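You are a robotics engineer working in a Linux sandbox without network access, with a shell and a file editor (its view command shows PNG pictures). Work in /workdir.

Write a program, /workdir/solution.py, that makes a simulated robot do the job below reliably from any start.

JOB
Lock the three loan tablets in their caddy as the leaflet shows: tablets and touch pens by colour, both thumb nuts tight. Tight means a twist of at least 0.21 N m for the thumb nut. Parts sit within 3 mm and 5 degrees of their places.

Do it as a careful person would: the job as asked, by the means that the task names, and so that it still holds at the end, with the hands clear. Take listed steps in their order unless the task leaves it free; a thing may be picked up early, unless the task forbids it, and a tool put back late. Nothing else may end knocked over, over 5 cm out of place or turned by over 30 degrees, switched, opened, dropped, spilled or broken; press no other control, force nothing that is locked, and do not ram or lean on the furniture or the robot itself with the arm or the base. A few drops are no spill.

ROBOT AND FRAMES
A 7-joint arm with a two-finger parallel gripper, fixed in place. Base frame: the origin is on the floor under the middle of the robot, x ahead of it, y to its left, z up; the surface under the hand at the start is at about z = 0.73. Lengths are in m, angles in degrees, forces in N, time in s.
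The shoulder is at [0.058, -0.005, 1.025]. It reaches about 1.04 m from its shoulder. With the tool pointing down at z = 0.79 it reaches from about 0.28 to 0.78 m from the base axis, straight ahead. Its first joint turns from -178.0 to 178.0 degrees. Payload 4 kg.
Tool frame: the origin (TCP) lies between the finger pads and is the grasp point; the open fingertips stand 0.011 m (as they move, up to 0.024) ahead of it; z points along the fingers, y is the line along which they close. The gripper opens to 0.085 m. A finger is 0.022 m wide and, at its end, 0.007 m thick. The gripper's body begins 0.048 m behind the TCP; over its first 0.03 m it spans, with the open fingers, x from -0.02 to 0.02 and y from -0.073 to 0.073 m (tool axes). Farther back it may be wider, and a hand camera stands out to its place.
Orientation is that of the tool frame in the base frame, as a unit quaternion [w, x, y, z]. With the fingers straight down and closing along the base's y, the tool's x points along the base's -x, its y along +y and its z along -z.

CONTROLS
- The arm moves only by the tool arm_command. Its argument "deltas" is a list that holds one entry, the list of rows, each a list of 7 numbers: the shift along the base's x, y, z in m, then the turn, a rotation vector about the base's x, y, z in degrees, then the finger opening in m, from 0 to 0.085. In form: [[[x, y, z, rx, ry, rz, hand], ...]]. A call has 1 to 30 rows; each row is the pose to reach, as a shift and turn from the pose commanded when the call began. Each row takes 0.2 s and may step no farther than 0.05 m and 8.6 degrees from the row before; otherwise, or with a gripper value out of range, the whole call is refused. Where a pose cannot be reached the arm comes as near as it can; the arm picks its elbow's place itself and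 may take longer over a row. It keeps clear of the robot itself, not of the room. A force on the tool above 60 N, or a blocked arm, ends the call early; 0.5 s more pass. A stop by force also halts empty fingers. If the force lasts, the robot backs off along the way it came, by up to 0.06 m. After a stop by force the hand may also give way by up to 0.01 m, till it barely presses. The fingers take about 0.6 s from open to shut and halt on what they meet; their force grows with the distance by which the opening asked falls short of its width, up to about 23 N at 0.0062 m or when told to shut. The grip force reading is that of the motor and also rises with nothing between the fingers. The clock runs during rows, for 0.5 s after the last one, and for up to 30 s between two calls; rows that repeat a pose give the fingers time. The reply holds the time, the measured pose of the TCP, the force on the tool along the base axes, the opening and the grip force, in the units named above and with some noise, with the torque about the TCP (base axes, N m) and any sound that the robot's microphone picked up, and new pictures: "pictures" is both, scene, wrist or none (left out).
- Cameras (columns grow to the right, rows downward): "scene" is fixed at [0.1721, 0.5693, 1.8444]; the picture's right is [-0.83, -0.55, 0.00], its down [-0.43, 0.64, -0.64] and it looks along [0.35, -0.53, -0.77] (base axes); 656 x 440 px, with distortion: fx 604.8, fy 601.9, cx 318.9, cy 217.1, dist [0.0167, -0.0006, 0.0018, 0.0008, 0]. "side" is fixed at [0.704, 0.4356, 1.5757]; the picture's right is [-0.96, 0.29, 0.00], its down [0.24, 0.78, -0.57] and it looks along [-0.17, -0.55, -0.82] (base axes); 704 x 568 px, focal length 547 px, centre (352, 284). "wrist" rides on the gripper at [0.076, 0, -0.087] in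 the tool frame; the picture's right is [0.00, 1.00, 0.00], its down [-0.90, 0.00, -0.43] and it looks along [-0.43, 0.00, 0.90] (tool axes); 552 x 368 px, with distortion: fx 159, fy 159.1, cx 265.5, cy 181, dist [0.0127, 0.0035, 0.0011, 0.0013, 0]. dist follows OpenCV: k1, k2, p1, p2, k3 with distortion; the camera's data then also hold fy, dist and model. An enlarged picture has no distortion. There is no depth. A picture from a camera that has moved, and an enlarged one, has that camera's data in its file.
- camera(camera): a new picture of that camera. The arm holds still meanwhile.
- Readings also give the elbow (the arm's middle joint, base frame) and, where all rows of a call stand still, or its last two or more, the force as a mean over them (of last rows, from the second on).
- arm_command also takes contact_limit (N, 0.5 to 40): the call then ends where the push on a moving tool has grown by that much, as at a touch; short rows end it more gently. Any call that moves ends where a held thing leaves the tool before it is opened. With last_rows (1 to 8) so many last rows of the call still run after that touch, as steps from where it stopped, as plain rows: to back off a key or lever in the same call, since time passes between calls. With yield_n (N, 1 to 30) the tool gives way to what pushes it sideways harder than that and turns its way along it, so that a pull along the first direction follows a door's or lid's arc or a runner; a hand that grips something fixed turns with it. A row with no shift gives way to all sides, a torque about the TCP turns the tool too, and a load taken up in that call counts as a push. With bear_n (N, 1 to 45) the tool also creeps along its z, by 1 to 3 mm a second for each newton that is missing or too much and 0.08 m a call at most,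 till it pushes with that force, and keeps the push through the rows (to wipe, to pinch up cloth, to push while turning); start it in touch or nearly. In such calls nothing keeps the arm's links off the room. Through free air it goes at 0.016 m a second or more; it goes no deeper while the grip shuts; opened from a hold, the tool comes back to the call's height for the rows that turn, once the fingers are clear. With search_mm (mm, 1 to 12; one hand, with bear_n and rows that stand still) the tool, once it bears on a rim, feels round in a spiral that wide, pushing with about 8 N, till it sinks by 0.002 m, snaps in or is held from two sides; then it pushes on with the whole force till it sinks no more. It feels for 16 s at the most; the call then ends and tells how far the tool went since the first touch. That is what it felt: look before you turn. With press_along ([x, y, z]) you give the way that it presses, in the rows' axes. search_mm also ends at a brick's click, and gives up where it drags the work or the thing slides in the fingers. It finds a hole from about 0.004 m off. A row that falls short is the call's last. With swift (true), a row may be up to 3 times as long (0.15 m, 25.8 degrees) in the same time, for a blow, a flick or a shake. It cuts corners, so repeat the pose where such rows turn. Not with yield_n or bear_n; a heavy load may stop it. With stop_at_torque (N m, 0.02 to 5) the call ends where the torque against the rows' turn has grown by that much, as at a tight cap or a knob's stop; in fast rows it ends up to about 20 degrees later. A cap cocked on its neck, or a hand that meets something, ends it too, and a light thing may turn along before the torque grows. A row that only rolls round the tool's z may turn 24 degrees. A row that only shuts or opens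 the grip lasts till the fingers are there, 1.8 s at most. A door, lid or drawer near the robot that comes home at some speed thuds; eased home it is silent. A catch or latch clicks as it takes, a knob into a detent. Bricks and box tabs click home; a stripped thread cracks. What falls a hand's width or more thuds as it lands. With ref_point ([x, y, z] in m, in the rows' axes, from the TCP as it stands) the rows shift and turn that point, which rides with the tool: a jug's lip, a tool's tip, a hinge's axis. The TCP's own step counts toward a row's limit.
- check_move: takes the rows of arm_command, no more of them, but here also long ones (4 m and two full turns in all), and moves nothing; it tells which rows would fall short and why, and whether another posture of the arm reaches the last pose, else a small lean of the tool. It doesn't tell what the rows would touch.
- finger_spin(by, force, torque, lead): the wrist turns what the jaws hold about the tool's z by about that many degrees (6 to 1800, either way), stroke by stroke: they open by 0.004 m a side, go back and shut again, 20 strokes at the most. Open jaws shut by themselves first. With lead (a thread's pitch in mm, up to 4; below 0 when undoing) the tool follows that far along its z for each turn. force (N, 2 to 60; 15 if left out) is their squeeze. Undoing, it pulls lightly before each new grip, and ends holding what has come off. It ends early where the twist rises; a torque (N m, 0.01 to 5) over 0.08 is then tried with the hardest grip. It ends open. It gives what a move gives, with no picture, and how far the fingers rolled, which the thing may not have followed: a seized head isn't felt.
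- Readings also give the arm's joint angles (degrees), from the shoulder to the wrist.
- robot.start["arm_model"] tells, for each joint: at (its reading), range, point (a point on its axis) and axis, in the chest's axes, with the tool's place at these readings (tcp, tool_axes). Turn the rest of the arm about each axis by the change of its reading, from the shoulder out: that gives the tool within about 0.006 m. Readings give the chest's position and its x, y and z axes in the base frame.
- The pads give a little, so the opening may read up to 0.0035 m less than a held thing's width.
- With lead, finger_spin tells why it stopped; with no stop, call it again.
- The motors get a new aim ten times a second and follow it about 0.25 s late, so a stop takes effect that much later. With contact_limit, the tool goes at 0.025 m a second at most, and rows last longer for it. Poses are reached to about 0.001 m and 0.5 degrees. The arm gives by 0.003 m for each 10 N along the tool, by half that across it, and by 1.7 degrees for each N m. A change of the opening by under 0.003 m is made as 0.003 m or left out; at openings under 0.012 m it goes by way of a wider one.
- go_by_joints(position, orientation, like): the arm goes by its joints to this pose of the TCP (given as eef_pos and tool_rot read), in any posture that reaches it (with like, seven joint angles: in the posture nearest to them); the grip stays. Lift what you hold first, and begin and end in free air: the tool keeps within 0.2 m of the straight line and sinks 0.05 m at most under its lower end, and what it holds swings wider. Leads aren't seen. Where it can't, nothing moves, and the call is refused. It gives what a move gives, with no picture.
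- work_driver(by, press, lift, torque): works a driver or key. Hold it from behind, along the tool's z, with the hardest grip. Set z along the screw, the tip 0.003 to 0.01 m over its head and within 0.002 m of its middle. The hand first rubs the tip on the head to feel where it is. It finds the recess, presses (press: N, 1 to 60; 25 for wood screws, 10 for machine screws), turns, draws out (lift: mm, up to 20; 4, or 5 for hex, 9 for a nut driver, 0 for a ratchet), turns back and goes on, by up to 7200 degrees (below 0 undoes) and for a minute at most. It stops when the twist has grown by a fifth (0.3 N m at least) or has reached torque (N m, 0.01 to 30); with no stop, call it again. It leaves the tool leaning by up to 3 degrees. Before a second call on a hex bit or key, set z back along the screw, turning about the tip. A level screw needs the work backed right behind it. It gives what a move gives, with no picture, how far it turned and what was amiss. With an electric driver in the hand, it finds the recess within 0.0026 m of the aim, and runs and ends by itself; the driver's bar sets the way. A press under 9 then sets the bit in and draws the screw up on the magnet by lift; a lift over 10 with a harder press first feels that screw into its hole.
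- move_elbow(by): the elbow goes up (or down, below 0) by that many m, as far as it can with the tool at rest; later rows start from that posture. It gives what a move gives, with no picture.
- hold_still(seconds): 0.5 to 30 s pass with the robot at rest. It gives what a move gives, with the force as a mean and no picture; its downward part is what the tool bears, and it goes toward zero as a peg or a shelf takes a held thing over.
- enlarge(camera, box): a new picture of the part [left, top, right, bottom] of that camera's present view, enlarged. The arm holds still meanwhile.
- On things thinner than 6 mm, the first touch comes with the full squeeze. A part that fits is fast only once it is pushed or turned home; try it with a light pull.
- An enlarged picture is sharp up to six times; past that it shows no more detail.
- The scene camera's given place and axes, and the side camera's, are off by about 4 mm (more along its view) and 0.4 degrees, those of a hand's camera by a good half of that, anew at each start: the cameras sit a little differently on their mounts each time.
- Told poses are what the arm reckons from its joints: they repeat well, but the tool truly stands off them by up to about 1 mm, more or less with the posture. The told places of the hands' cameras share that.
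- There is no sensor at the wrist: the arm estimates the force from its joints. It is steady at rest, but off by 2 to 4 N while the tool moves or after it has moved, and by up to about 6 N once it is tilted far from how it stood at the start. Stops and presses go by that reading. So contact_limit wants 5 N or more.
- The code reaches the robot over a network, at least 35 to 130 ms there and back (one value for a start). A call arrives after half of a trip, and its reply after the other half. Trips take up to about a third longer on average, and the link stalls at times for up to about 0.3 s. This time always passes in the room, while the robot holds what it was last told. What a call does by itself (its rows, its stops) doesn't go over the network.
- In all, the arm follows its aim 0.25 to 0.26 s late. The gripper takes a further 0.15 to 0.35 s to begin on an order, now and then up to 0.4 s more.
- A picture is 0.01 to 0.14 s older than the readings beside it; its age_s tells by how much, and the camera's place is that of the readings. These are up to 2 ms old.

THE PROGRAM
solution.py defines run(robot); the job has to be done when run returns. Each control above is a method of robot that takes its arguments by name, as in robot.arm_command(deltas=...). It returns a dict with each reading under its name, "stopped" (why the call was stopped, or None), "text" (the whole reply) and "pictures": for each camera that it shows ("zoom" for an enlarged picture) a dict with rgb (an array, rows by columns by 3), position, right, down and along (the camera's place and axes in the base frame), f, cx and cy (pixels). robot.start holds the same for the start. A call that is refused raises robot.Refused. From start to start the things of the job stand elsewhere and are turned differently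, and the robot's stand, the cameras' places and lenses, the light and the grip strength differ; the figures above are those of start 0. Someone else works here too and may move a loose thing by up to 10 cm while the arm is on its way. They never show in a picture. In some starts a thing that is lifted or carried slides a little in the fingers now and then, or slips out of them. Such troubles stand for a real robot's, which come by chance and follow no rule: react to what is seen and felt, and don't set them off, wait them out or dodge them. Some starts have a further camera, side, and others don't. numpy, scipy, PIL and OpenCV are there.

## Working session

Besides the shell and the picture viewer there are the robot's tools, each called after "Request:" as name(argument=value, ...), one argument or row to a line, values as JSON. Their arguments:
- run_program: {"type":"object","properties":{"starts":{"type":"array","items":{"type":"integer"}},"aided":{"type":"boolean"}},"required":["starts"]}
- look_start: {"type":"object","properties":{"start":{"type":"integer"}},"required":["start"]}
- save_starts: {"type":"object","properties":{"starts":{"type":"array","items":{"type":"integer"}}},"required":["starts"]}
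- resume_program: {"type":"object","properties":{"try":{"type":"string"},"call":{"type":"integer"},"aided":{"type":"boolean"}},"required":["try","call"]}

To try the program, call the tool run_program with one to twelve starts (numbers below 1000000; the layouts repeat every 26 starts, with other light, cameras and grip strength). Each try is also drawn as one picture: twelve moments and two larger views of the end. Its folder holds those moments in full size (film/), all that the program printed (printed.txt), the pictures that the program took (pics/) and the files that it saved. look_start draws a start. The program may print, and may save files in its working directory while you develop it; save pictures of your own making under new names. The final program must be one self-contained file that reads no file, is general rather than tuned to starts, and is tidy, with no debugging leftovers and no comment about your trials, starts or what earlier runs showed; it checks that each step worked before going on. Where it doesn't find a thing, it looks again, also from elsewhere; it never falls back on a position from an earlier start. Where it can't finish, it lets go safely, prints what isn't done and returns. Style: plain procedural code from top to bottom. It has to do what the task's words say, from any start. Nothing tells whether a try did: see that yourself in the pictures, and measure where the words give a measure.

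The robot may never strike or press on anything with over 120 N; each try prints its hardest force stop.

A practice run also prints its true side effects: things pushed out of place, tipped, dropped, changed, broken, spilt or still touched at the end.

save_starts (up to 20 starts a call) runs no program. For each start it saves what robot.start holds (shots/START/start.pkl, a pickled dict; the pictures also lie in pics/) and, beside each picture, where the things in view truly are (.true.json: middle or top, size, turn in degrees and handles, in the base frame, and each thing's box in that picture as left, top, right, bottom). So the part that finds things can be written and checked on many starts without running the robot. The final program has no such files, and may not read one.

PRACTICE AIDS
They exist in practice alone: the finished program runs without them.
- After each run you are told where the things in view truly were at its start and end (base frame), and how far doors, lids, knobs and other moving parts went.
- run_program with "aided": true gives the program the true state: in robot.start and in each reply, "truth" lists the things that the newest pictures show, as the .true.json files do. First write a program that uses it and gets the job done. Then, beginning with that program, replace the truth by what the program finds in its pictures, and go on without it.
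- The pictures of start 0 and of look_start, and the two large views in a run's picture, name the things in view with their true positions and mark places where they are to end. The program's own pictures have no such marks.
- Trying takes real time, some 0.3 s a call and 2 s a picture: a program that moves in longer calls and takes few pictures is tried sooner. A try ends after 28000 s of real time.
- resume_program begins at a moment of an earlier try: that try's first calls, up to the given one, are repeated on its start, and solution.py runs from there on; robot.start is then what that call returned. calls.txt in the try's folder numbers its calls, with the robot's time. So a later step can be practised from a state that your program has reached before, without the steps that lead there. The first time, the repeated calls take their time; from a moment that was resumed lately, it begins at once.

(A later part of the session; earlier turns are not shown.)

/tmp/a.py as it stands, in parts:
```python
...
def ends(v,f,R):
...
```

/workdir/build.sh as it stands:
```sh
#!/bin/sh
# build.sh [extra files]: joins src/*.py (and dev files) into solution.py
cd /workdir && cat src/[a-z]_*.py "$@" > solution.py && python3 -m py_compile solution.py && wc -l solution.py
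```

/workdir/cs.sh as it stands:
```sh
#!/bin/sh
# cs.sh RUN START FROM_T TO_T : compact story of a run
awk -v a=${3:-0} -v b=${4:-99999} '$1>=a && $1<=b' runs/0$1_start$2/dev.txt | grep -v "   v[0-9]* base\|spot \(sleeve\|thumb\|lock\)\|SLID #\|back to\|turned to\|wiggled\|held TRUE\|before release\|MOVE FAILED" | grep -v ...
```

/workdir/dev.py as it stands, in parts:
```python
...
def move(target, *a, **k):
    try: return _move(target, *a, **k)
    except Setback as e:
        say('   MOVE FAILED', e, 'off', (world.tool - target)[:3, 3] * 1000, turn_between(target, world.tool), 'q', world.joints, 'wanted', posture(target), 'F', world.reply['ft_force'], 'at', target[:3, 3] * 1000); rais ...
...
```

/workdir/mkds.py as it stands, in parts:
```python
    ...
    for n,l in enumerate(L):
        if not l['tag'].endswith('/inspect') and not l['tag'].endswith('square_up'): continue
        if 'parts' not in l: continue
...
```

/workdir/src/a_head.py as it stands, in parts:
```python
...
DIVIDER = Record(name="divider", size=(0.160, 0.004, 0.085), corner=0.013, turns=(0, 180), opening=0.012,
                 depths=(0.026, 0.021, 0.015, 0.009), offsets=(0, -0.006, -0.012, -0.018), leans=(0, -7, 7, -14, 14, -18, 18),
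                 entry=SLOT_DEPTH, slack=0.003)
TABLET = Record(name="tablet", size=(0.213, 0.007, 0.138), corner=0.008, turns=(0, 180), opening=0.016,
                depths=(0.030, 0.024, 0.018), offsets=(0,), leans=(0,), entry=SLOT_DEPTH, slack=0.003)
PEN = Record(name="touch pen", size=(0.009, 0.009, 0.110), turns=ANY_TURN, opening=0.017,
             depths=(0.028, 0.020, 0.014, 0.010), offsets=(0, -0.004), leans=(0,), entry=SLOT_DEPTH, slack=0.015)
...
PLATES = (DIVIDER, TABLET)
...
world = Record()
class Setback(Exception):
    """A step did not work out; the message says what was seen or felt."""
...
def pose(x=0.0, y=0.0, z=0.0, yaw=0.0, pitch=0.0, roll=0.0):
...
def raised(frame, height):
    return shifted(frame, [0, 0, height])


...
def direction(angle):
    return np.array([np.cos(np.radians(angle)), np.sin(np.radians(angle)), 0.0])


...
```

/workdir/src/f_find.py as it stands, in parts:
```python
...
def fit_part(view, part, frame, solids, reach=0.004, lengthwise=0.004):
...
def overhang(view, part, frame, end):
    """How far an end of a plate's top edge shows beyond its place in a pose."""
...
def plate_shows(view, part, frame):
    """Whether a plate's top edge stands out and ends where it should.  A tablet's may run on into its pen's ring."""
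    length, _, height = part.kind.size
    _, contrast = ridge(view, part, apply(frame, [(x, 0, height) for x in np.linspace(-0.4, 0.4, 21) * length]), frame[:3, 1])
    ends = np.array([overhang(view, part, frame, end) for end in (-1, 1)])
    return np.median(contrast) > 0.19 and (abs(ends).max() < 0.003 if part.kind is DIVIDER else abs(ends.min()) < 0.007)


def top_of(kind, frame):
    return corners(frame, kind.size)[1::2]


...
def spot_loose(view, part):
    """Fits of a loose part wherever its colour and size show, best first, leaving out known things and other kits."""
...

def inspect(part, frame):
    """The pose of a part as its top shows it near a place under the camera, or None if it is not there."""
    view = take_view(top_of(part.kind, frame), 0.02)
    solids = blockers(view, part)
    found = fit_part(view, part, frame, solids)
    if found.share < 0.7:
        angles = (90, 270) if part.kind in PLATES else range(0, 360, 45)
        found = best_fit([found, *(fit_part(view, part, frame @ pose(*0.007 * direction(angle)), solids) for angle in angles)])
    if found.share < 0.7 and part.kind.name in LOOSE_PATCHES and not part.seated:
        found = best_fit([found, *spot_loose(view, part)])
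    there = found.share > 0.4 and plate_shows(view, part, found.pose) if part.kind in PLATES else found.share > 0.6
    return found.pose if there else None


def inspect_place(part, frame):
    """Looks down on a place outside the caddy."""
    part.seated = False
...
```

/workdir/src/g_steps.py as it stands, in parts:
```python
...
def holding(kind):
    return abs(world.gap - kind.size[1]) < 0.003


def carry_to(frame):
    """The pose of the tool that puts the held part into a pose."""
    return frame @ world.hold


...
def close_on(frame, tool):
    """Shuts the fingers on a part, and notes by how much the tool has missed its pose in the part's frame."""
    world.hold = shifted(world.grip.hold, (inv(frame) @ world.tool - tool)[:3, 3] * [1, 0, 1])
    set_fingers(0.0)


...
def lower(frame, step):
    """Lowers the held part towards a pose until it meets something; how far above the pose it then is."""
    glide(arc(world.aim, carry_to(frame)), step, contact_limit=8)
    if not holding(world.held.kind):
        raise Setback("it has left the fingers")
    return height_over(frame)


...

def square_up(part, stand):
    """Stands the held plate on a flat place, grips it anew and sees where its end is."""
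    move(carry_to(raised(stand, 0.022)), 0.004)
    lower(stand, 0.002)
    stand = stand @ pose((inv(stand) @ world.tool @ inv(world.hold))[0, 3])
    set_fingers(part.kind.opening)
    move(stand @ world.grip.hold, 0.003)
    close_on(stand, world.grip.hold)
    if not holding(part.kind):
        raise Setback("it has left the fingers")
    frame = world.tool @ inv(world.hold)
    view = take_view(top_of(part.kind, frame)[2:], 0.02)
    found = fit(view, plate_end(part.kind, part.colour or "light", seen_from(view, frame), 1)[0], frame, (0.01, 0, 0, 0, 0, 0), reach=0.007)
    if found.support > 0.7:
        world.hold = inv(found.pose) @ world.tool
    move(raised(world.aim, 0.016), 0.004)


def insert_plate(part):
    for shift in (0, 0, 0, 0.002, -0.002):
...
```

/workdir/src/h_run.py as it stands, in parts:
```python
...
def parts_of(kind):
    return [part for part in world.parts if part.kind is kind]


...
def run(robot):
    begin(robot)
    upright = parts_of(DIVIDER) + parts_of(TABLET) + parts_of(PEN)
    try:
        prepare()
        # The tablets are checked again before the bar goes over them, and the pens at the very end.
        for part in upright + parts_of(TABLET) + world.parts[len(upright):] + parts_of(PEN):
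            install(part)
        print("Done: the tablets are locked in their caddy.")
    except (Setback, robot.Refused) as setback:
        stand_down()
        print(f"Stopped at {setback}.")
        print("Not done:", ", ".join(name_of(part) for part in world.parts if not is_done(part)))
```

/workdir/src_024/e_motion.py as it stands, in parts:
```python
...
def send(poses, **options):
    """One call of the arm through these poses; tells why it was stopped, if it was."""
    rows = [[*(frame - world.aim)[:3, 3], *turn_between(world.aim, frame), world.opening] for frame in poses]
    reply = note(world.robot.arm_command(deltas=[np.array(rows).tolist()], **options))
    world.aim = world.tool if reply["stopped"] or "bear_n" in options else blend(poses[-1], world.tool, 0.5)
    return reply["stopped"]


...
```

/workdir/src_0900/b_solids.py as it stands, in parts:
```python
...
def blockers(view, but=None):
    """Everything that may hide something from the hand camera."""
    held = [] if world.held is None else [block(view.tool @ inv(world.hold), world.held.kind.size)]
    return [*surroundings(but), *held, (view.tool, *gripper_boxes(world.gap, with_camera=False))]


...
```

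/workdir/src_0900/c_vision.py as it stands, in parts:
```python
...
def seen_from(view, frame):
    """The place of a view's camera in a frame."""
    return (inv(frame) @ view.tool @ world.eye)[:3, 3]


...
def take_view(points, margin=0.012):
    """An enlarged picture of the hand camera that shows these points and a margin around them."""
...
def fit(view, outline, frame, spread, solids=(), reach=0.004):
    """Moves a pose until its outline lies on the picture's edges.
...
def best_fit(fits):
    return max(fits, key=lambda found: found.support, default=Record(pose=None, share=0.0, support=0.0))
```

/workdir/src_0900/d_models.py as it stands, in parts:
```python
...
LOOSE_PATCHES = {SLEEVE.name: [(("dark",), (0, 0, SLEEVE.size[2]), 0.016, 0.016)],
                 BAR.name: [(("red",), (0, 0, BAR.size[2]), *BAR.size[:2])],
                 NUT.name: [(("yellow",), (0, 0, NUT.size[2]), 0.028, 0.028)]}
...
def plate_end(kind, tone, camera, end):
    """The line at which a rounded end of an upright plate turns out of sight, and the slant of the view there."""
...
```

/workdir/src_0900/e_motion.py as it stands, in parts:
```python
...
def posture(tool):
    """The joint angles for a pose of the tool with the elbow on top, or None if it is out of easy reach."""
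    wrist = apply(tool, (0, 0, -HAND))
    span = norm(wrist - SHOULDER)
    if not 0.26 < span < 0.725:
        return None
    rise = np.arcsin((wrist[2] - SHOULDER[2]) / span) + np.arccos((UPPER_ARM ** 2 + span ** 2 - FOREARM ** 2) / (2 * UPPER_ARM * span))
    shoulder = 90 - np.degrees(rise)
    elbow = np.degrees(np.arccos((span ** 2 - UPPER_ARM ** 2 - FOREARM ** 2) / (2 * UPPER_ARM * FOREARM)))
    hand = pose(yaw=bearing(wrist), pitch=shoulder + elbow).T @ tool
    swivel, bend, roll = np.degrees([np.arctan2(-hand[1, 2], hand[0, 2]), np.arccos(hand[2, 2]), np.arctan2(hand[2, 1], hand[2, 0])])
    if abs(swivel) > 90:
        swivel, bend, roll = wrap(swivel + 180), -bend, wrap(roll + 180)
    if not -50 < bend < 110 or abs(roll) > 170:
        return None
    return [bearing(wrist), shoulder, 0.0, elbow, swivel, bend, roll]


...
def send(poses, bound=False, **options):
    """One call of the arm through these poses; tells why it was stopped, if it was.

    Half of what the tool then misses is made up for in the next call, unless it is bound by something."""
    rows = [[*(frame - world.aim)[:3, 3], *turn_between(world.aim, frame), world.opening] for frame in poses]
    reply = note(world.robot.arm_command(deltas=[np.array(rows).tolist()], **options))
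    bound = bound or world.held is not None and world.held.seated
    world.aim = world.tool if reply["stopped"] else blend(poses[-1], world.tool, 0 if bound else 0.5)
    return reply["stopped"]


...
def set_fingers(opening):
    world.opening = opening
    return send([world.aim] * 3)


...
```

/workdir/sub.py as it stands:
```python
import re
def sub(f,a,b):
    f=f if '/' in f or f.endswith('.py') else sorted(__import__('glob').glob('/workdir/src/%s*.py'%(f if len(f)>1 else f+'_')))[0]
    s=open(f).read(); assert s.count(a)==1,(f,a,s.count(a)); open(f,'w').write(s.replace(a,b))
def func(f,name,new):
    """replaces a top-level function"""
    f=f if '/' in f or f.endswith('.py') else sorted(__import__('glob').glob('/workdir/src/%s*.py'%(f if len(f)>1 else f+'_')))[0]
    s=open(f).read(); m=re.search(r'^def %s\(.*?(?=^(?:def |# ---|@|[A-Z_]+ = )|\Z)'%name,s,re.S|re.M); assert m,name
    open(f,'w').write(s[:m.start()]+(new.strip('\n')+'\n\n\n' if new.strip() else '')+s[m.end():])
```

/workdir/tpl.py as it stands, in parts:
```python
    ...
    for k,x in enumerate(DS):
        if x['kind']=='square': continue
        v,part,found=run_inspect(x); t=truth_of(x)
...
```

```bash
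cd /workdir && python3 - <<'E'
from sub import *
sub('f_find',"return np.median(contrast) > 0.19 and (abs(ends).max() < 0.003 if part.kind is DIVIDER else abs(ends.min()) < 0.007)",
"return np.median(contrast) > 0.19 and (abs(ends + 0.001).max() < 0.004 if part.kind is DIVIDER else abs(ends.min()) < 0.007)")
func('f_find','inspect','''
def inspect(part, frame):
    """The pose of a part as its top shows it near a place under the camera, or None if it is not there."""
    view = take_view(top_of(part.kind, frame), 0.02)
    solids = blockers(view, part)
    if part.kind in PLATES:
        fits = (fit_part(view, part, frame @ pose(0, aside), solids, reach)
                for aside, reach in ((0, 0.004), (0, 0.002), (0.003, 0.002), (-0.003, 0.002), (0.007, 0.004), (-0.007, 0.004)))
        return next((found.pose for found in fits if found.share > 0.4 and plate_shows(view, part, found.pose)), None)
    found = fit_part(view, part, frame, solids)
    if found.share < 0.7:
        found = best_fit([found, *(fit_part(view, part, frame @ pose(*0.007 * direction(angle)), solids) for angle in range(0, 360, 45))])
    if found.share < 0.7 and part.kind.name in LOOSE_PATCHES and not part.seated:
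        found = best_fit([found, *spot_loose(view, part)])
    return found.pose if found.share > 0.6 else None
''')
func('g_steps','square_up','''
def square_up(part, stand):
    """Stands the held plate on a flat place, grips it anew and sees where its end is."""
    move(carry_to(raised(stand, 0.022)), 0.004)
    lower(stand, 0.002)
    stand = stand @ pose((inv(stand) @ world.tool @ inv(world.hold))[0, 3])
    set_fingers(part.kind.opening)
    move(stand @ world.grip.hold, 0.003)
    close_on(stand, world.grip.hold)
    if not holding(part.kind):
        raise Setback("it has left the fingers")
    frame = world.tool @ inv(world.hold)
    view = take_view(top_of(part.kind, frame)[2:], 0.02)
    frame = frame @ pose(overhang(view, part, frame, 1))
    found = fit(view, plate_end(part.kind, part.colour or "light", seen_from(view, frame), 1)[0], frame, (0.01, 0, 0, 0, 0, 0), reach=0.0015)
    if found.support > 0.7:
        world.hold = inv(found.pose) @ world.tool
    move(raised(world.aim, 0.016), 0.004)
''')
E
sed -i "s/if x\['kind'\]=='square': continue/if x['kind']=='square' or x['e']>30: continue/" tpl.py
export OMP_NUM_THREADS=1 OPENBLAS_NUM_THREADS=1; time python3 tpl.py | grep -v 039_start77
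```

```text
267 035_start40 50 place 4 e 2 [-8.86  0.28 -0.07  0.  ] [-0.    0.73  0.    0.29]
Counter({(np.True_, True): 463, (None, True): 192, (np.False_, False): 116, (None, False): 13, (np.False_, True): 1})
real	2m22.025s
user	2m19.505s
sys	0m1.169s
```

```bash
cd /workdir && cp -r src src_1000 && for s in 0 1 2 3 4 5 6 7 8 9 10 24; do echo "== $s"; cut -c1-110 runs/055_start$s/printed.txt | uniq -c | head -24; done
```

```text
== 0
      1 divider: the arm was stopped on its way (stopped in row 8: the held thing left the tool; the commanded pose is
      1 divider: the arm was stopped on its way (stopped in row 6: the force on the tool changed by as much as was ask
      1 divider: it does not go into its slot
      1 FALL pink touch pen idx 7 call 481 t 13.1
      1 pink touch pen: the arm was stopped on its way (the held thing left the tool)
      1 FALL sleeve idx 11 call 627 t 5.8
      1 sleeve: it did not come up flat between the fingers (the held thing left the tool)
      1 Done: the tablets are locked in their caddy.
== 1
      1 FALL divider idx 0 call 33 t 10.1
      1 divider: the arm was stopped on its way (the held thing left the tool)
      1 divider: it was not found
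      1 divider: it is no longer where it was
      3 divider: it does not go into its slot
      1 divider: the arm fell short of its pose
      1 divider: it has left the fingers
      1 Stopped at divider: it does not stay in its place.
      1 Not done: divider, divider, divider, divider, pink tablet, teal tablet, yellow tablet, pink touch pen, teal to
== 2
      1 FALL divider idx 1 call 56 t 8.4
      1 divider: the arm was stopped on its way (the held thing left the tool)
      1 FALL divider idx 3 call 310 t 7.9
      1 divider: the arm was stopped on its way (the held thing left the tool)
      1 Stopped at divider: it does not stay in its place.
      1 Not done: divider, pink tablet, teal tablet, yellow tablet, pink touch pen, teal touch pen, yellow touch pen, 
== 3
      1 FALL divider idx 0 call 30 t 6.6
      1 divider: the arm was stopped on its way (the held thing left the tool)
      1 FALL divider idx 2 call 160 t 10.3
      1 divider: the arm was stopped on its way (the held thing left the tool)
      1 divider: it is no longer where it was
      7 divider: the fingers shut on nothing
      1 Stopped at divider: it does not stay in its place.
      1 Not done: divider, divider, pink tablet, teal tablet, yellow tablet, pink touch pen, teal touch pen, yellow to
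== 4
      1 FALL divider idx 0 call 30 t 7.2
      1 divider: the arm was stopped on its way (the held thing left the tool)
      1 FALL divider idx 1 call 132 t 10.1
      1 divider: the arm was stopped on its way (the held thing left the tool)
      8 divider: there is no room or reach to grip it
      1 Stopped at divider: it does not stay in its place.
      1 Not done: divider, divider, divider, pink tablet, teal tablet, yellow tablet, pink touch pen, teal touch pen, 
== 5
      1 FALL divider idx 1 call 56 t 6.9
      1 divider: the arm was stopped on its way (the held thing left the tool)
      1 FALL pink touch pen idx 7 call 260 t 15.2
      1 pink touch pen: the arm was stopped on its way (the held thing left the tool)
      1 FALL teal touch pen idx 8 call 325 t 12.2
      1 teal touch pen: the arm was stopped on its way (the held thing left the tool)
      1 FALL sleeve idx 10 call 423 t 12.7
      1 sleeve: the arm was stopped on its way (the held thing left the tool)
      1 sleeve: the arm fell short of its pose
      1 FALL lock bar idx 12 call 641 t 17.6
      1 lock bar: the arm was stopped on its way (the held thing left the tool)
      1 FALL thumb nut idx 13 call 672 t 13.9
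      1 thumb nut: the arm was stopped on its way (the held thing left the tool)
      2 thumb nut: it was not found
      1 Stopped at thumb nut: it was not found.
      1 Not done: thumb nut, thumb nut
== 6
      1 FALL divider idx 0 call 30 t 9.4
      1 divider: the arm was stopped on its way (the held thing left the tool)
      1 FALL divider idx 1 call 139 t 5.9
      1 divider: it did not come up flat between the fingers (the held thing left the tool)
      1 FALL divider idx 2 call 181 t 6.8
      1 divider: the arm was stopped on its way (the held thing left the tool)
      1 divider: row 1 steps farther than a row can; nothing moved
      1 divider: the arm fell short of its pose
      1 FALL divider idx 3 call 253 t 9.7
      1 divider: the arm was stopped on its way (the held thing left the tool)
      1 Stopped at divider: it does not stay in its place.
      1 Not done: divider, pink tablet, teal tablet, yellow tablet, pink touch pen, teal touch pen, yellow touch pen, 
== 7
      1 FALL divider idx 1 call 60 t 9.0
      1 divider: the arm was stopped on its way (the held thing left the tool)
      1 FALL divider idx 2 call 142 t 7.2
      1 divider: the arm was stopped on its way (the held thing left the tool)
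      1 FALL divider idx 3 call 226 t 5.9
      1 divider: it did not come up flat between the fingers (the held thing left the tool)
      1 FALL pink touch pen idx 7 call 382 t 16.9
      1 pink touch pen: the arm was stopped on its way (the held thing left the tool)
      1 FALL yellow touch pen idx 9 call 470 t 10.5
      1 yellow touch pen: the arm was stopped on its way (the held thing left the tool)
      1 FALL sleeve idx 10 call 543 t 16.6
      1 sleeve: the arm was stopped on its way (the held thing left the tool)
      8 sleeve: there is no room or reach to grip it
      1 Stopped at sleeve: it does not stay in its place.
      1 Not done: sleeve, sleeve, lock bar, thumb nut, thumb nut
== 8
      1 FALL divider idx 0 call 30 t 6.5
      1 divider: the arm was stopped on its way (the held thing left the tool)
      1 FALL divider idx 3 call 190 t 8.2
      1 divider: the arm was stopped on its way (the held thing left the tool)
      1 FALL pink touch pen idx 7 call 472 t 10.3
      1 pink touch pen: the arm was stopped on its way (the held thing left the tool)
      8 pink touch pen: there is no room or reach to grip it
      1 Stopped at pink touch pen: it does not stay in its place.
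      1 Not done: pink touch pen, teal touch pen, yellow touch pen, sleeve, sleeve, lock bar, thumb nut, thumb nut
== 9
      1 FALL pink touch pen idx 7 call 214 t 8.5
      1 pink touch pen: the arm was stopped on its way (the held thing left the tool)
      8 pink touch pen: there is no room or reach to grip it
      1 Stopped at pink touch pen: it does not stay in its place.
      1 Not done: pink touch pen, teal touch pen, yellow touch pen, sleeve, sleeve, lock bar, thumb nut, thumb nut
== 10
      1 FALL pink touch pen idx 7 call 206 t 17.1
      1 pink touch pen: the arm was stopped on its way (the held thing left the tool)
      1 FALL sleeve idx 11 call 361 t 10.4
      1 sleeve: the arm was stopped on its way (the held thing left the tool)
      1 Done: the tablets are locked in their caddy.
== 24
      1 FALL divider idx 0 call 30 t 7.9
      1 divider: the arm was stopped on its way (the held thing left the tool)
      1 FALL divider idx 3 call 199 t 9.0
      1 divider: the arm was stopped on its way (the held thing left the tool)
      1 Stopped at divider: it does not stay in its place.
      1 Not done: divider, pink tablet, teal tablet, yellow tablet, pink touch pen, teal touch pen, yellow touch pen, 
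```

```bash
cd /workdir && for s in 24 6; do echo "== $s"; t=$(grep -n "FALL divider" runs/055_start$s/dev.txt | tail -1 | awk '{print $2}' | tr -d ':'); grep "FALL divider" runs/055_start$s/dev.txt | tail -1; done; sh cs.sh 55 24 560 1300 170 | grep -v "stray divider" | head -50
```

```text
== 24
 593.3 FALL divider call 199 [-19.3  68.7 277.4]
== 6
 698.3 FALL divider call 253 [-19.5  67.8 276.8]
 563.1 after release TRUE [-0.2 0.2 -1.2] tilt 0
 564.7 v52 divider [-0.4 0. 0. 0. ] 1.00 TRUE [ 0.1 0.2 -1.2] tilt 0
 564.7 INSTALL divider None [ 0. 20.] call 188
 571.0 v53 divider [ 0. -0.2 0. 0. ] 1.00 TRUE [-0.6 0.1 -1.2] tilt 0
 571.0 grip (8, 0.021, -0.018, -18) 0 0 ease 3.5
 577.6 v54 divider [ 0. 0.6 0. -0.1] 0.99 TRUE [-0.6 -0.4 -1.2] tilt 0
 584.3 taken gap 0.0084 hold [-0.3 0. 0.1] F 20.7 call 196
 591.3 SOUND #198 ['heard: thud, thud']
 593.3 FALL divider call 199 [-19.3 68.7 277.4]
 593.3 PRINT divider: the arm was stopped on its way (the held thing left the tool)
 629.3 v58 spot stray [([-48, 93, 29], 0.78), ([-48, 93, 29], 0.78), ([-48, 93, 29], 0.78)] cpu 13.9
 687.4 v67 sleeve [1.1 0.7 0. 0. ] 0.89 TRUE [-0.3 0.2 -0.7] tilt 0
 687.4 PRESS (([-31.4, 60.7, 56.9]), -62, (29.0)) to [-51.7 122.6 29.6] -15
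 709.1 SLID TO [-49.5 120.1 29.8] cpu 1.0
 727.0 PRESS (([25.2, 67.7, 57.2]), -63, (20.0)) to [-71.6 131.3 29.9] -30
 756.6 SLID TO [-69.7 131.2 29.2] cpu 4.4
 799.0 v78 spot stray [([-95, 100, 29], 0.83), ([-95, 100, 29], 0.83), ([-95, 100, 29], 0.83)] cpu 12.0
 822.9 PRESS (([-109.1, 62.3, 57.5]), 93, (-20.0)) to [-76.4 131.1 29.7] -15
 843.3 SLID TO [-75.4 128.4 29.4] cpu 0.4
 882.8 v92 spot stray [([-94, 101, 29], 0.81), ([-94, 101, 29], 0.81), ([-94, 101, 29], 0.8)] cpu 13.2
 907.8 PRESS (([-108.4, 62.3, 56.7]), 93, (-20.0)) to [-75. 130.9 29.4] -15
 928.6 SLID TO [-73.8 128.8 30.1] cpu 0.6
 967.9 v106 spot stray [([-93, 101, 29], 0.83), ([-93, 101, 29], 0.83), ([-93, 101, 29], 0.82)] cpu 13.1
 992.7 PRESS (([-109.3, 63. , 57.5]), 63, (-20.0)) to [-74.2 130.9 29.7] -15
1012.8 SLID TO [-73.7 128.4 29.6] cpu 0.6
1051.3 v120 spot stray [([-93, 101, 29], 0.84), ([-93, 101, 28], 0.84), ([-93, 101, 28], 0.84)] cpu 12.4
1075.4 PRESS (([-109. , 63.1, 56.8]), 63, (-20.0)) to [-73.5 130.8 29.6] -15
1095.4 SLID TO [-73.1 128.4 29.9] cpu 0.6
1134.0 v134 spot stray [([-93, 101, 29], 0.77), ([-93, 101, 29], 0.77), ([-93, 101, 29], 0.77)] cpu 13.6
1159.5 PRESS (([-108.6, 63.2, 56.8]), 63, (-20.0)) to [-73. 130.9 29.5] -15
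1179.7 SLID TO [-72.4 128. 30. ] cpu 0.6
1218.3 v148 spot stray [([-92, 101, 29], 0.84), ([-92, 101, 29], 0.84), ([-92, 101, 29], 0.84)] cpu 13.5
1243.6 PRESS (([-108.6, 63.2, 57.4]), 63, (-20.0)) to [-73. 130.9 29.8] -15
1263.6 SLID TO [-72.4 128.8 29.7] cpu 0.5
```

```bash
cd /workdir && for s in 3 4; do echo "== $s"; grep "FALL divider" runs/055_start$s/dev.txt | tail -1; awk '/FALL divider/{n++} n>=2' runs/055_start$s/dev.txt | grep "stray\|PRESS\|SCOOP\|SLID TO" | head -8 | cut -c1-170; done
```

```text
== 3
 446.0 FALL divider call 160 [ -1.2  66.5 274.9]
 470.4    v47 stray divider [-0.3 89.9 27.3] axis [-1.5  1.1 57.3] 0.30 0.23 TRUE [ 0.2 26.  17.7] tilt 0
 505.1    v53 stray divider [-2.1 95.  34.5] axis [-15.   -1.5  55.3] 0.21 0.11 TRUE [-0.5 30.7 11.1] tilt 0
 548.6    v59 stray divider [-1.3 92.  27.7] axis [-1.6 -1.7 57.3] 0.41 0.22 TRUE [-0.9 27.2 18.6] tilt 0
 591.5    v65 stray divider [ 6.7 97.6 48.9] axis [-3.5  4.4 57. ] 0.35 0.20 TRUE [ 8.3 32.9 -5.5] tilt 0
 634.7    v71 stray divider [ 7.3 98.2 34.5] axis [-8.  -5.5 56.5] 0.22 0.12 TRUE [ 8.4 32.2 15.3] tilt 0
 677.9    v77 stray divider [-3.7 94.4 40.6] axis [-15.2   2.4  55.2] 0.20 0.11 TRUE [-0.5 30.5  2.9] tilt 0
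 721.1    v83 stray divider [-2.8 94.7 49.2] axis [-1.8  8.3 56.7] 0.32 0.19 TRUE [-1.5 29.6 -8.1] tilt 0
 763.5    v89 stray divider [ 5.4 97.6 47.6] axis [-2.9  4.6 57. ] 0.32 0.18 TRUE [ 6.9 33.1 -4.3] tilt 0
== 4
 338.4 FALL divider call 132 [-17.4  92.9 275. ]
 375.5    v37 spot stray [([-2, 161, 29], 0.62), ([-2, 161, 29], 0.62), ([-2, 161, 29], 0.62)] cpu 14.1
 401.9    v41 stray divider [ -2.6 160.1  28.6] axis [12.8 55.7 -4.5] 0.79 0.74 TRUE [-0.1 -1.4  0.9] tilt 95
 424.8    v45 stray divider [ -2.3 160.3  28.9] axis [12.8 55.6 -4.7] 0.70 0.65 TRUE [-0.4 -1.   0.7] tilt 95
 448.2    v49 stray divider [ -2.5 160.1  28.9] axis [12.8 55.7 -4.2] 0.74 0.69 TRUE [-0.3 -1.1  1. ] tilt 95
 471.1    v53 stray divider [ -2.5 160.1  28.4] axis [12.9 55.7 -3.5] 0.72 0.67 TRUE [-0.2 -1.5  0.9] tilt 95
 494.0    v57 stray divider [ -2.5 160.2  29.1] axis [12.8 55.6 -4.7] 0.66 0.61 TRUE [-0.2 -0.9  0.8] tilt 95
 517.1    v61 stray divider [ -2.3 160.1  28.9] axis [12.8 55.7 -4.1] 0.70 0.66 TRUE [-0.4 -1.1  0.9] tilt 95
 539.6    v65 stray divider [ -2.2 160.   28.7] axis [12.9 55.7 -3.8] 0.68 0.63 TRUE [-0.5 -1.3  1. ] tilt 95
```

```bash
cd /workdir && export OMP_NUM_THREADS=1 OPENBLAS_NUM_THREADS=1; python3 lv.py 55:24/58,78,92,148+55:4/37,39 3 420 nofit; grep "stray divider" runs/055_start24/dev.txt | cut -c1-150 | sed -n '3,14p'; grep -A3 PRESS runs/055_start24/dev.txt | cut -c1-200 | tail -12
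```

```text
 727.0    v68 stray divider [-50.4 102.2  29.9] axis [-2.4 57.2  0.1] 0.79 0.76 TRUE [-0.2  0.6  0.4] tilt 90
 775.2    v72 stray divider [-74.9 129.4  27.2] axis [23.4 52.3 -1.8] 0.05 0.05 TRUE [ -7.   -1.  -34.9] tilt 90
 822.9    v82 stray divider [-95.5 100.6  29.7] axis [-1.6 57.3 -0.4] 0.83 0.78 TRUE [-0.   0.4 -0.1] tilt 90
 858.5    v86 stray divider [-80.3 124.   34.3] axis [10.7 56.2  3.8] 0.04 0.04 TRUE [ -9.1   4.5 -26. ] tilt 90
 907.8    v96 stray divider [-94.5 100.5  29.4] axis [-1.  57.3  0.4] 0.82 0.77 TRUE [-0.1  0.1 -0. ] tilt 90
 943.7    v100 stray divider [-73.7 121.4  43.8] axis [ 8.8 56.6 -1.9] 0.05 0.05 TRUE [-13.2  19.  -23.3] tilt 90
 992.7    v110 stray divider [-93.9 100.7  29.7] axis [-0.5 57.3 -0.3] 0.84 0.78 TRUE [-0.7  0.4 -0.2] tilt 90
1027.1    v114 stray divider [-70.1 121.6  40.6] axis [ 9.5 56.5 -1.3] 0.07 0.06 TRUE [-16.9  15.6 -24.5] tilt 90
1075.4    v124 stray divider [-93.4 100.8  29.6] axis [-0.2 57.3  0.6] 0.86 0.80 TRUE [-0.1  0.3 -0.3] tilt 90
1109.8    v128 stray divider [-77.  122.3  41. ] axis [ 9.5 56.5 -0. ] 0.04 0.04 TRUE [-10.6  13.7 -24.3] tilt 90
1159.5    v138 stray divider [-93.  100.9  29.5] axis [-0.  57.3  0.4] 0.86 0.79 TRUE [-0.6  0.2 -0.4] tilt 90
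1194.0    v142 stray divider [-72.6 121.9  42.2] axis [ 8.7 56.5 -4.2] 0.06 0.06 TRUE [-13.6  18.3 -23.3] tilt 90
1109.8    v128 stray divider [-77.  122.3  41. ] axis [ 9.5 56.5 -0. ] 0.04 0.04 TRUE [-10.6  13.7 -24.3] tilt 90
1116.6    v132 base [ 0.1  0.2  0.2 -0. ] 0.94
--
1159.5   PRESS (array([-108.6,   63.2,   56.8]), 63, np.float64(-20.0)) to [-73.  130.9  29.5] -15
1179.7   SLID TO [-72.4 128.   30. ] cpu 0.6
1194.0    v142 stray divider [-72.6 121.9  42.2] axis [ 8.7 56.5 -4.2] 0.06 0.06 TRUE [-13.6  18.3 -23.3] tilt 90
1201.0    v146 base [-0.  -0.3 -0.1 -0. ] 0.94
--
1243.6   PRESS (array([-108.6,   63.2,   57.4]), 63, np.float64(-20.0)) to [-73.  130.9  29.8] -15
1263.6   SLID TO [-72.4 128.8  29.7] cpu 0.5
1278.0    v156 stray divider [-70.2 123.1  38.9] axis [10.4 56.3 -1.8] 0.05 0.05 TRUE [-15.8  13.3 -26. ] tilt 90
1285.0    v160 base [-0.3  0.2  0.1  0. ] 0.94
```

View /workdir/pics/t.png

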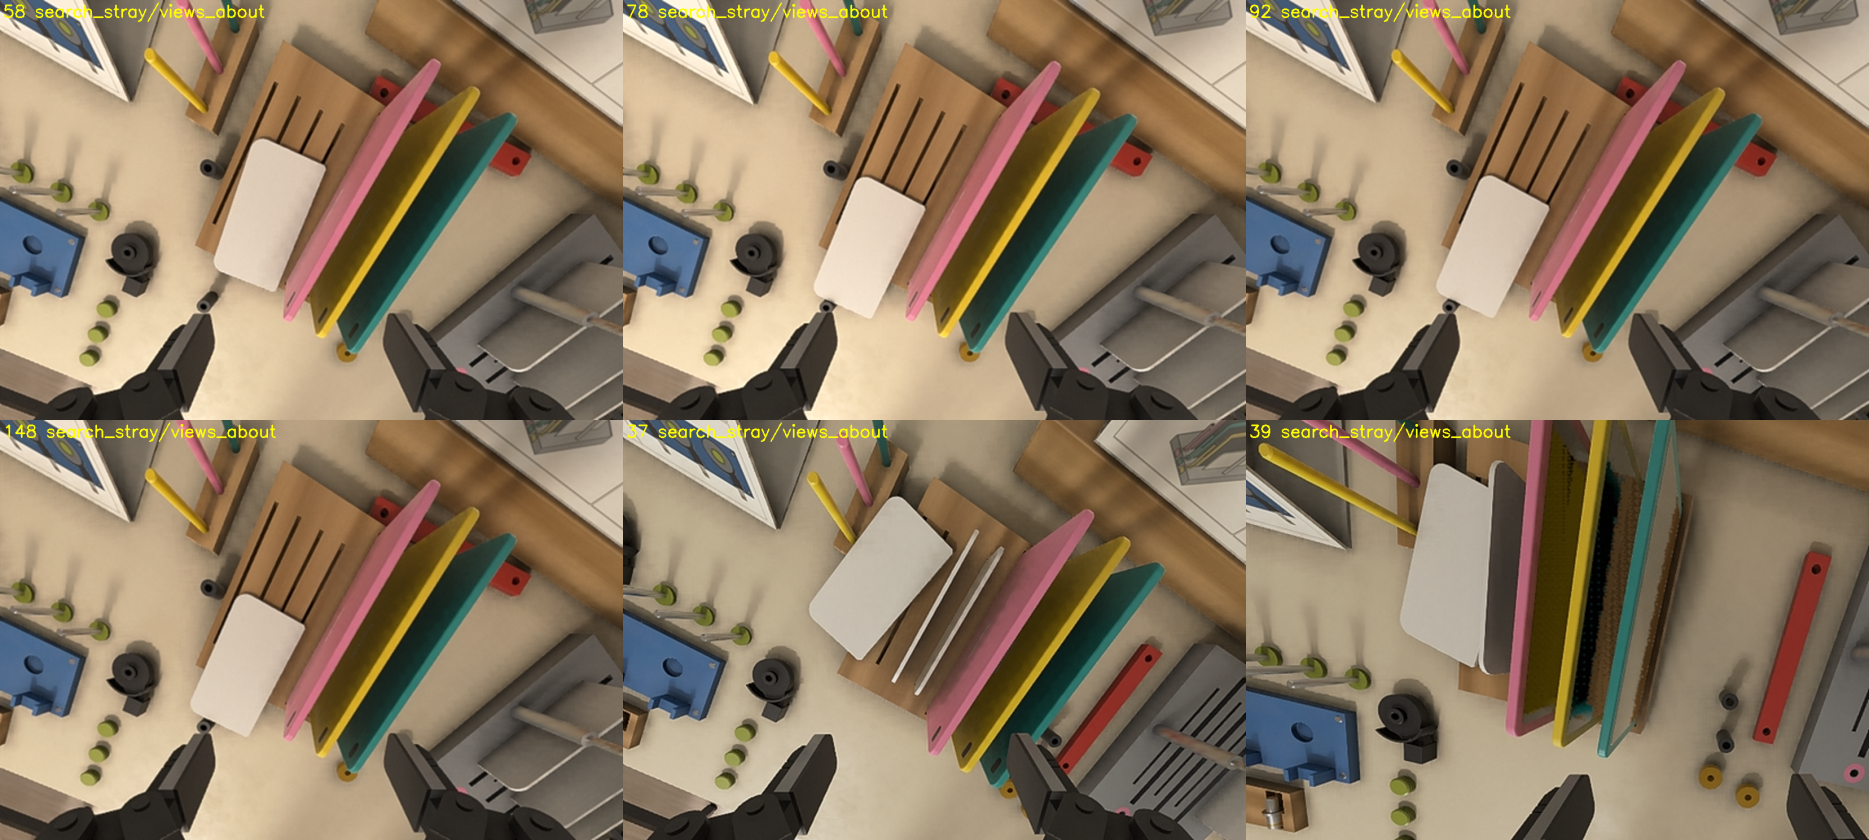

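```bash
cd /workdir && grep -B7 -A6 "steps farther" runs/055_start6/dev.txt | cut -c1-260; echo; grep -B5 -A4 "MOVE FAILED the arm fell" runs/055_start5/dev.txt | cut -c1-330;  grep -h "MOVE FAILED the arm fell" runs/055_start[16]/dev.txt | cut -c1-330
```

```text
 535.3    v50 base [-0.1  0.3 -0.3 -0. ] 0.98
 535.3    v51 divider [ 0.  -3.5  0.  -0.1] 0.37 TRUE [ -0.8 -37.9  -0.7] tilt 0
 535.3    v51 divider [ 0.  -3.   0.   0.1] 0.37 TRUE [ -1.  -45.4  -0.7] tilt 0
 535.3    v51 divider [ 0.  -3.2  0.   0. ] 0.37 TRUE [ -0.9 -31.2  -0.7] tilt 0
 553.5    v52 spot stray [([1, 124, 29], 0.77), ([1, 124, 29], 0.76), ([1, 124, 29], 0.76)] cpu 13.7
 579.5    v56 stray divider [  1.6 123.6  29.6] axis [ 0.3 57.3 -0.8] 0.88 0.80 TRUE [-0.  -0.1 -1.2] tilt 90
 579.5   SCOOP (180, -8, 0.013, np.float64(-0.012), 58) 0.035 (16, 0.026, -0.006, 0) 0 ease 4.2
 618.9 PRINT divider: row 1 steps farther than a row can; nothing moved
 622.7    MOVE FAILED the arm fell short of its pose off [-3.4 -1.5 -2.6] [-2.3  2.3 19.2] q [45.1, 64.6, 31.0, 14.7, 1.7, 116.9, 145.9] wanted None F [3.3, 0.8, -1.6] at [ 595.5  296.7 1007.6]
 625.5    MOVE FAILED the arm fell short of its pose off [-0.3 -0.2 -0.8] [-1.4  0.2  4.5] q [51.9, 52.4, 33.9, 39.9, 1.2, 98.7, 137.4] wanted [np.float64(40.91960142828728), np.float64(52.379778272912645), 0.0, np.float64(35.51174020322316), np.float64(24.276
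 625.5 PRINT divider: the arm fell short of its pose
 641.8    v60 base [ 0.7 -0.3  0.4 -0. ] 0.99
 641.8    held TRUE [ 0.6 -0.2  0.4] tilt 1 q [5.0, 57.5, 56.0, 65.8, -40.1, 83.5, 42.9]
 646.6    lowered, left 0.3 [-0.4 -0. ] F [1.0, 2.1, -1.2] call 233

1624.8    #588 arm_command ["stopped in row 8: the force on the tool changed by as much as was asked; the commanded pose now lies on the row's line, as far along as the tool got"]
1624.8    lowered, left 47.4 [-0.2  0.8] F [-3.3, -0.2, -1.2] call 588
1649.6       SLID #589 sleeve ['insert_peg', 'work_down', 'push'] z 869 TRUE [0.6 0.4 0.7] tilt 0 [0.9, -3.3, 4.2] 0.0164
1649.6    #589 arm_command ['mean force: [-2.39, -0.39, 2.39]', 'the tool went since the first touch: [-0.0029, 0.0012, -0.0007]']
1649.6    before release TRUE [-3.5 -1.3  0.9] tilt 0
1655.0    MOVE FAILED the arm fell short of its pose off [-0.9  2.1 -8.6] [-0.1  0.3 -0.1] q [-28.0, 39.8, 16.0, 98.7, -86.7, 40.2, -64.9] wanted [np.float64(-38.496093949457396), np.float64(38.7662316657092), 0.0, np.float64(97.44983262564077), np.float64(-78.11192446456462), np.float64(31.96775571101357), np.float64(-68.740013
1655.0 PRINT sleeve: the arm fell short of its pose
1673.1    v161 base [-4.6 -1.2 -0.1  0.4] 0.88
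1673.1    v162 sleeve [-0.7  0.2  0.   0. ] 1.00 TRUE [ 1.2 -0.3  0.9] tilt 0
1673.1 INSTALL sleeve None [ 0. 88.] call 601
 281.2    MOVE FAILED the arm fell short of its pose off [ 31.7 -12.8  -2.1] [-0.4 -1.2 -2.9] q [-24.5, -26.9, -3.6, 139.2, -1.8, 66.4, 5.1] wanted [np.float64(-14.028737167048256), np.float64(-32.28748475390785), 0.0, np.float64(140.51980732152043), np.float64(7.387598500786839e-15), np.float64(71.76767743238742), np.float64(-2
 297.7    MOVE FAILED the arm fell short of its pose off [ 7.7 -3.4 -0.3] [ 0.3 -0.1 -0.5] q [7.5, 4.5, -36.4, 121.2, 3.8, 44.9, -2.8] wanted [np.float64(43.741032934028304), np.float64(2.456097333758592), 0.0, np.float64(122.37989280665717), np.float64(1.3363374494359387e-14), np.float64(45.164009859584255), np.float64(-2.55233
 320.5    MOVE FAILED the arm fell short of its pose off [ 11.6 -22.5  -2.5] [-1.7 -1.3 -4.4] q [-15.0, -29.2, 15.1, 139.8, 8.9, 66.8, -21.9] wanted [np.float64(-42.564461997090504), np.float64(-29.487597559500628), 0.0, np.float64(139.7581819851424), np.float64(7.479966614781434e-15), np.float64(69.72941557435826), np.float64(1
 325.5    MOVE FAILED the arm fell short of its pose off [ 3.3 -5.6 -0.8] [-0.7 -0.2 -0.8] q [-24.3, -1.1, 46.8, 126.0, 1.3, 44.1, -1.6] wanted [np.float64(-71.16578670172609), np.float64(-0.07045962532639294), 0.0, np.float64(124.99227994182652), np.float64(1.9130594348351355e-14), np.float64(45.07817968349987), np.float64(-4.8
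1388.9    MOVE FAILED the arm fell short of its pose off [-2.2 -0.2 -4.6] [ 0.1  0.4 -0.2] q [-58.5, 61.1, -8.7, 49.5, -20.6, 49.9, 59.2] wanted [np.float64(-55.21211587075182), np.float64(60.51676311664457), 0.0, np.float64(49.49038682891406), np.float64(-30.355991970339833), np.float64(51.62221731408572), np.float64(63.6528247
 622.7    MOVE FAILED the arm fell short of its pose off [-3.4 -1.5 -2.6] [-2.3  2.3 19.2] q [45.1, 64.6, 31.0, 14.7, 1.7, 116.9, 145.9] wanted None F [3.3, 0.8, -1.6] at [ 595.5  296.7 1007.6]
 625.5    MOVE FAILED the arm fell short of its pose off [-0.3 -0.2 -0.8] [-1.4  0.2  4.5] q [51.9, 52.4, 33.9, 39.9, 1.2, 98.7, 137.4] wanted [np.float64(40.91960142828728), np.float64(52.379778272912645), 0.0, np.float64(35.51174020322316), np.float64(24.276481784466988), np.float64(103.8893849280584), np.float64(123.290117103
```

```bash
cd /workdir && python3 - <<'E'
from sub import *
sub('e_','''    world.aim = world.tool if reply["stopped"] else''','''    world.aim = world.tool if reply["stopped"] or "bear_n" in options else''')
sub('e_','0.26 < span < 0.725','0.275 < span < 0.725')
sub('h_','''    upright = parts_of(DIVIDER) + parts_of(TABLET) + parts_of(PEN)
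''','''    slotted = parts_of(DIVIDER) + parts_of(TABLET) + parts_of(PEN)
''')
sub('h_','''in upright + parts_of(TABLET) + world.parts[len(upright):]''','''in slotted + parts_of(TABLET) + world.parts[len(slotted):]''')
E
sh build.sh dev.py
```

```text
1968 solution.py
```

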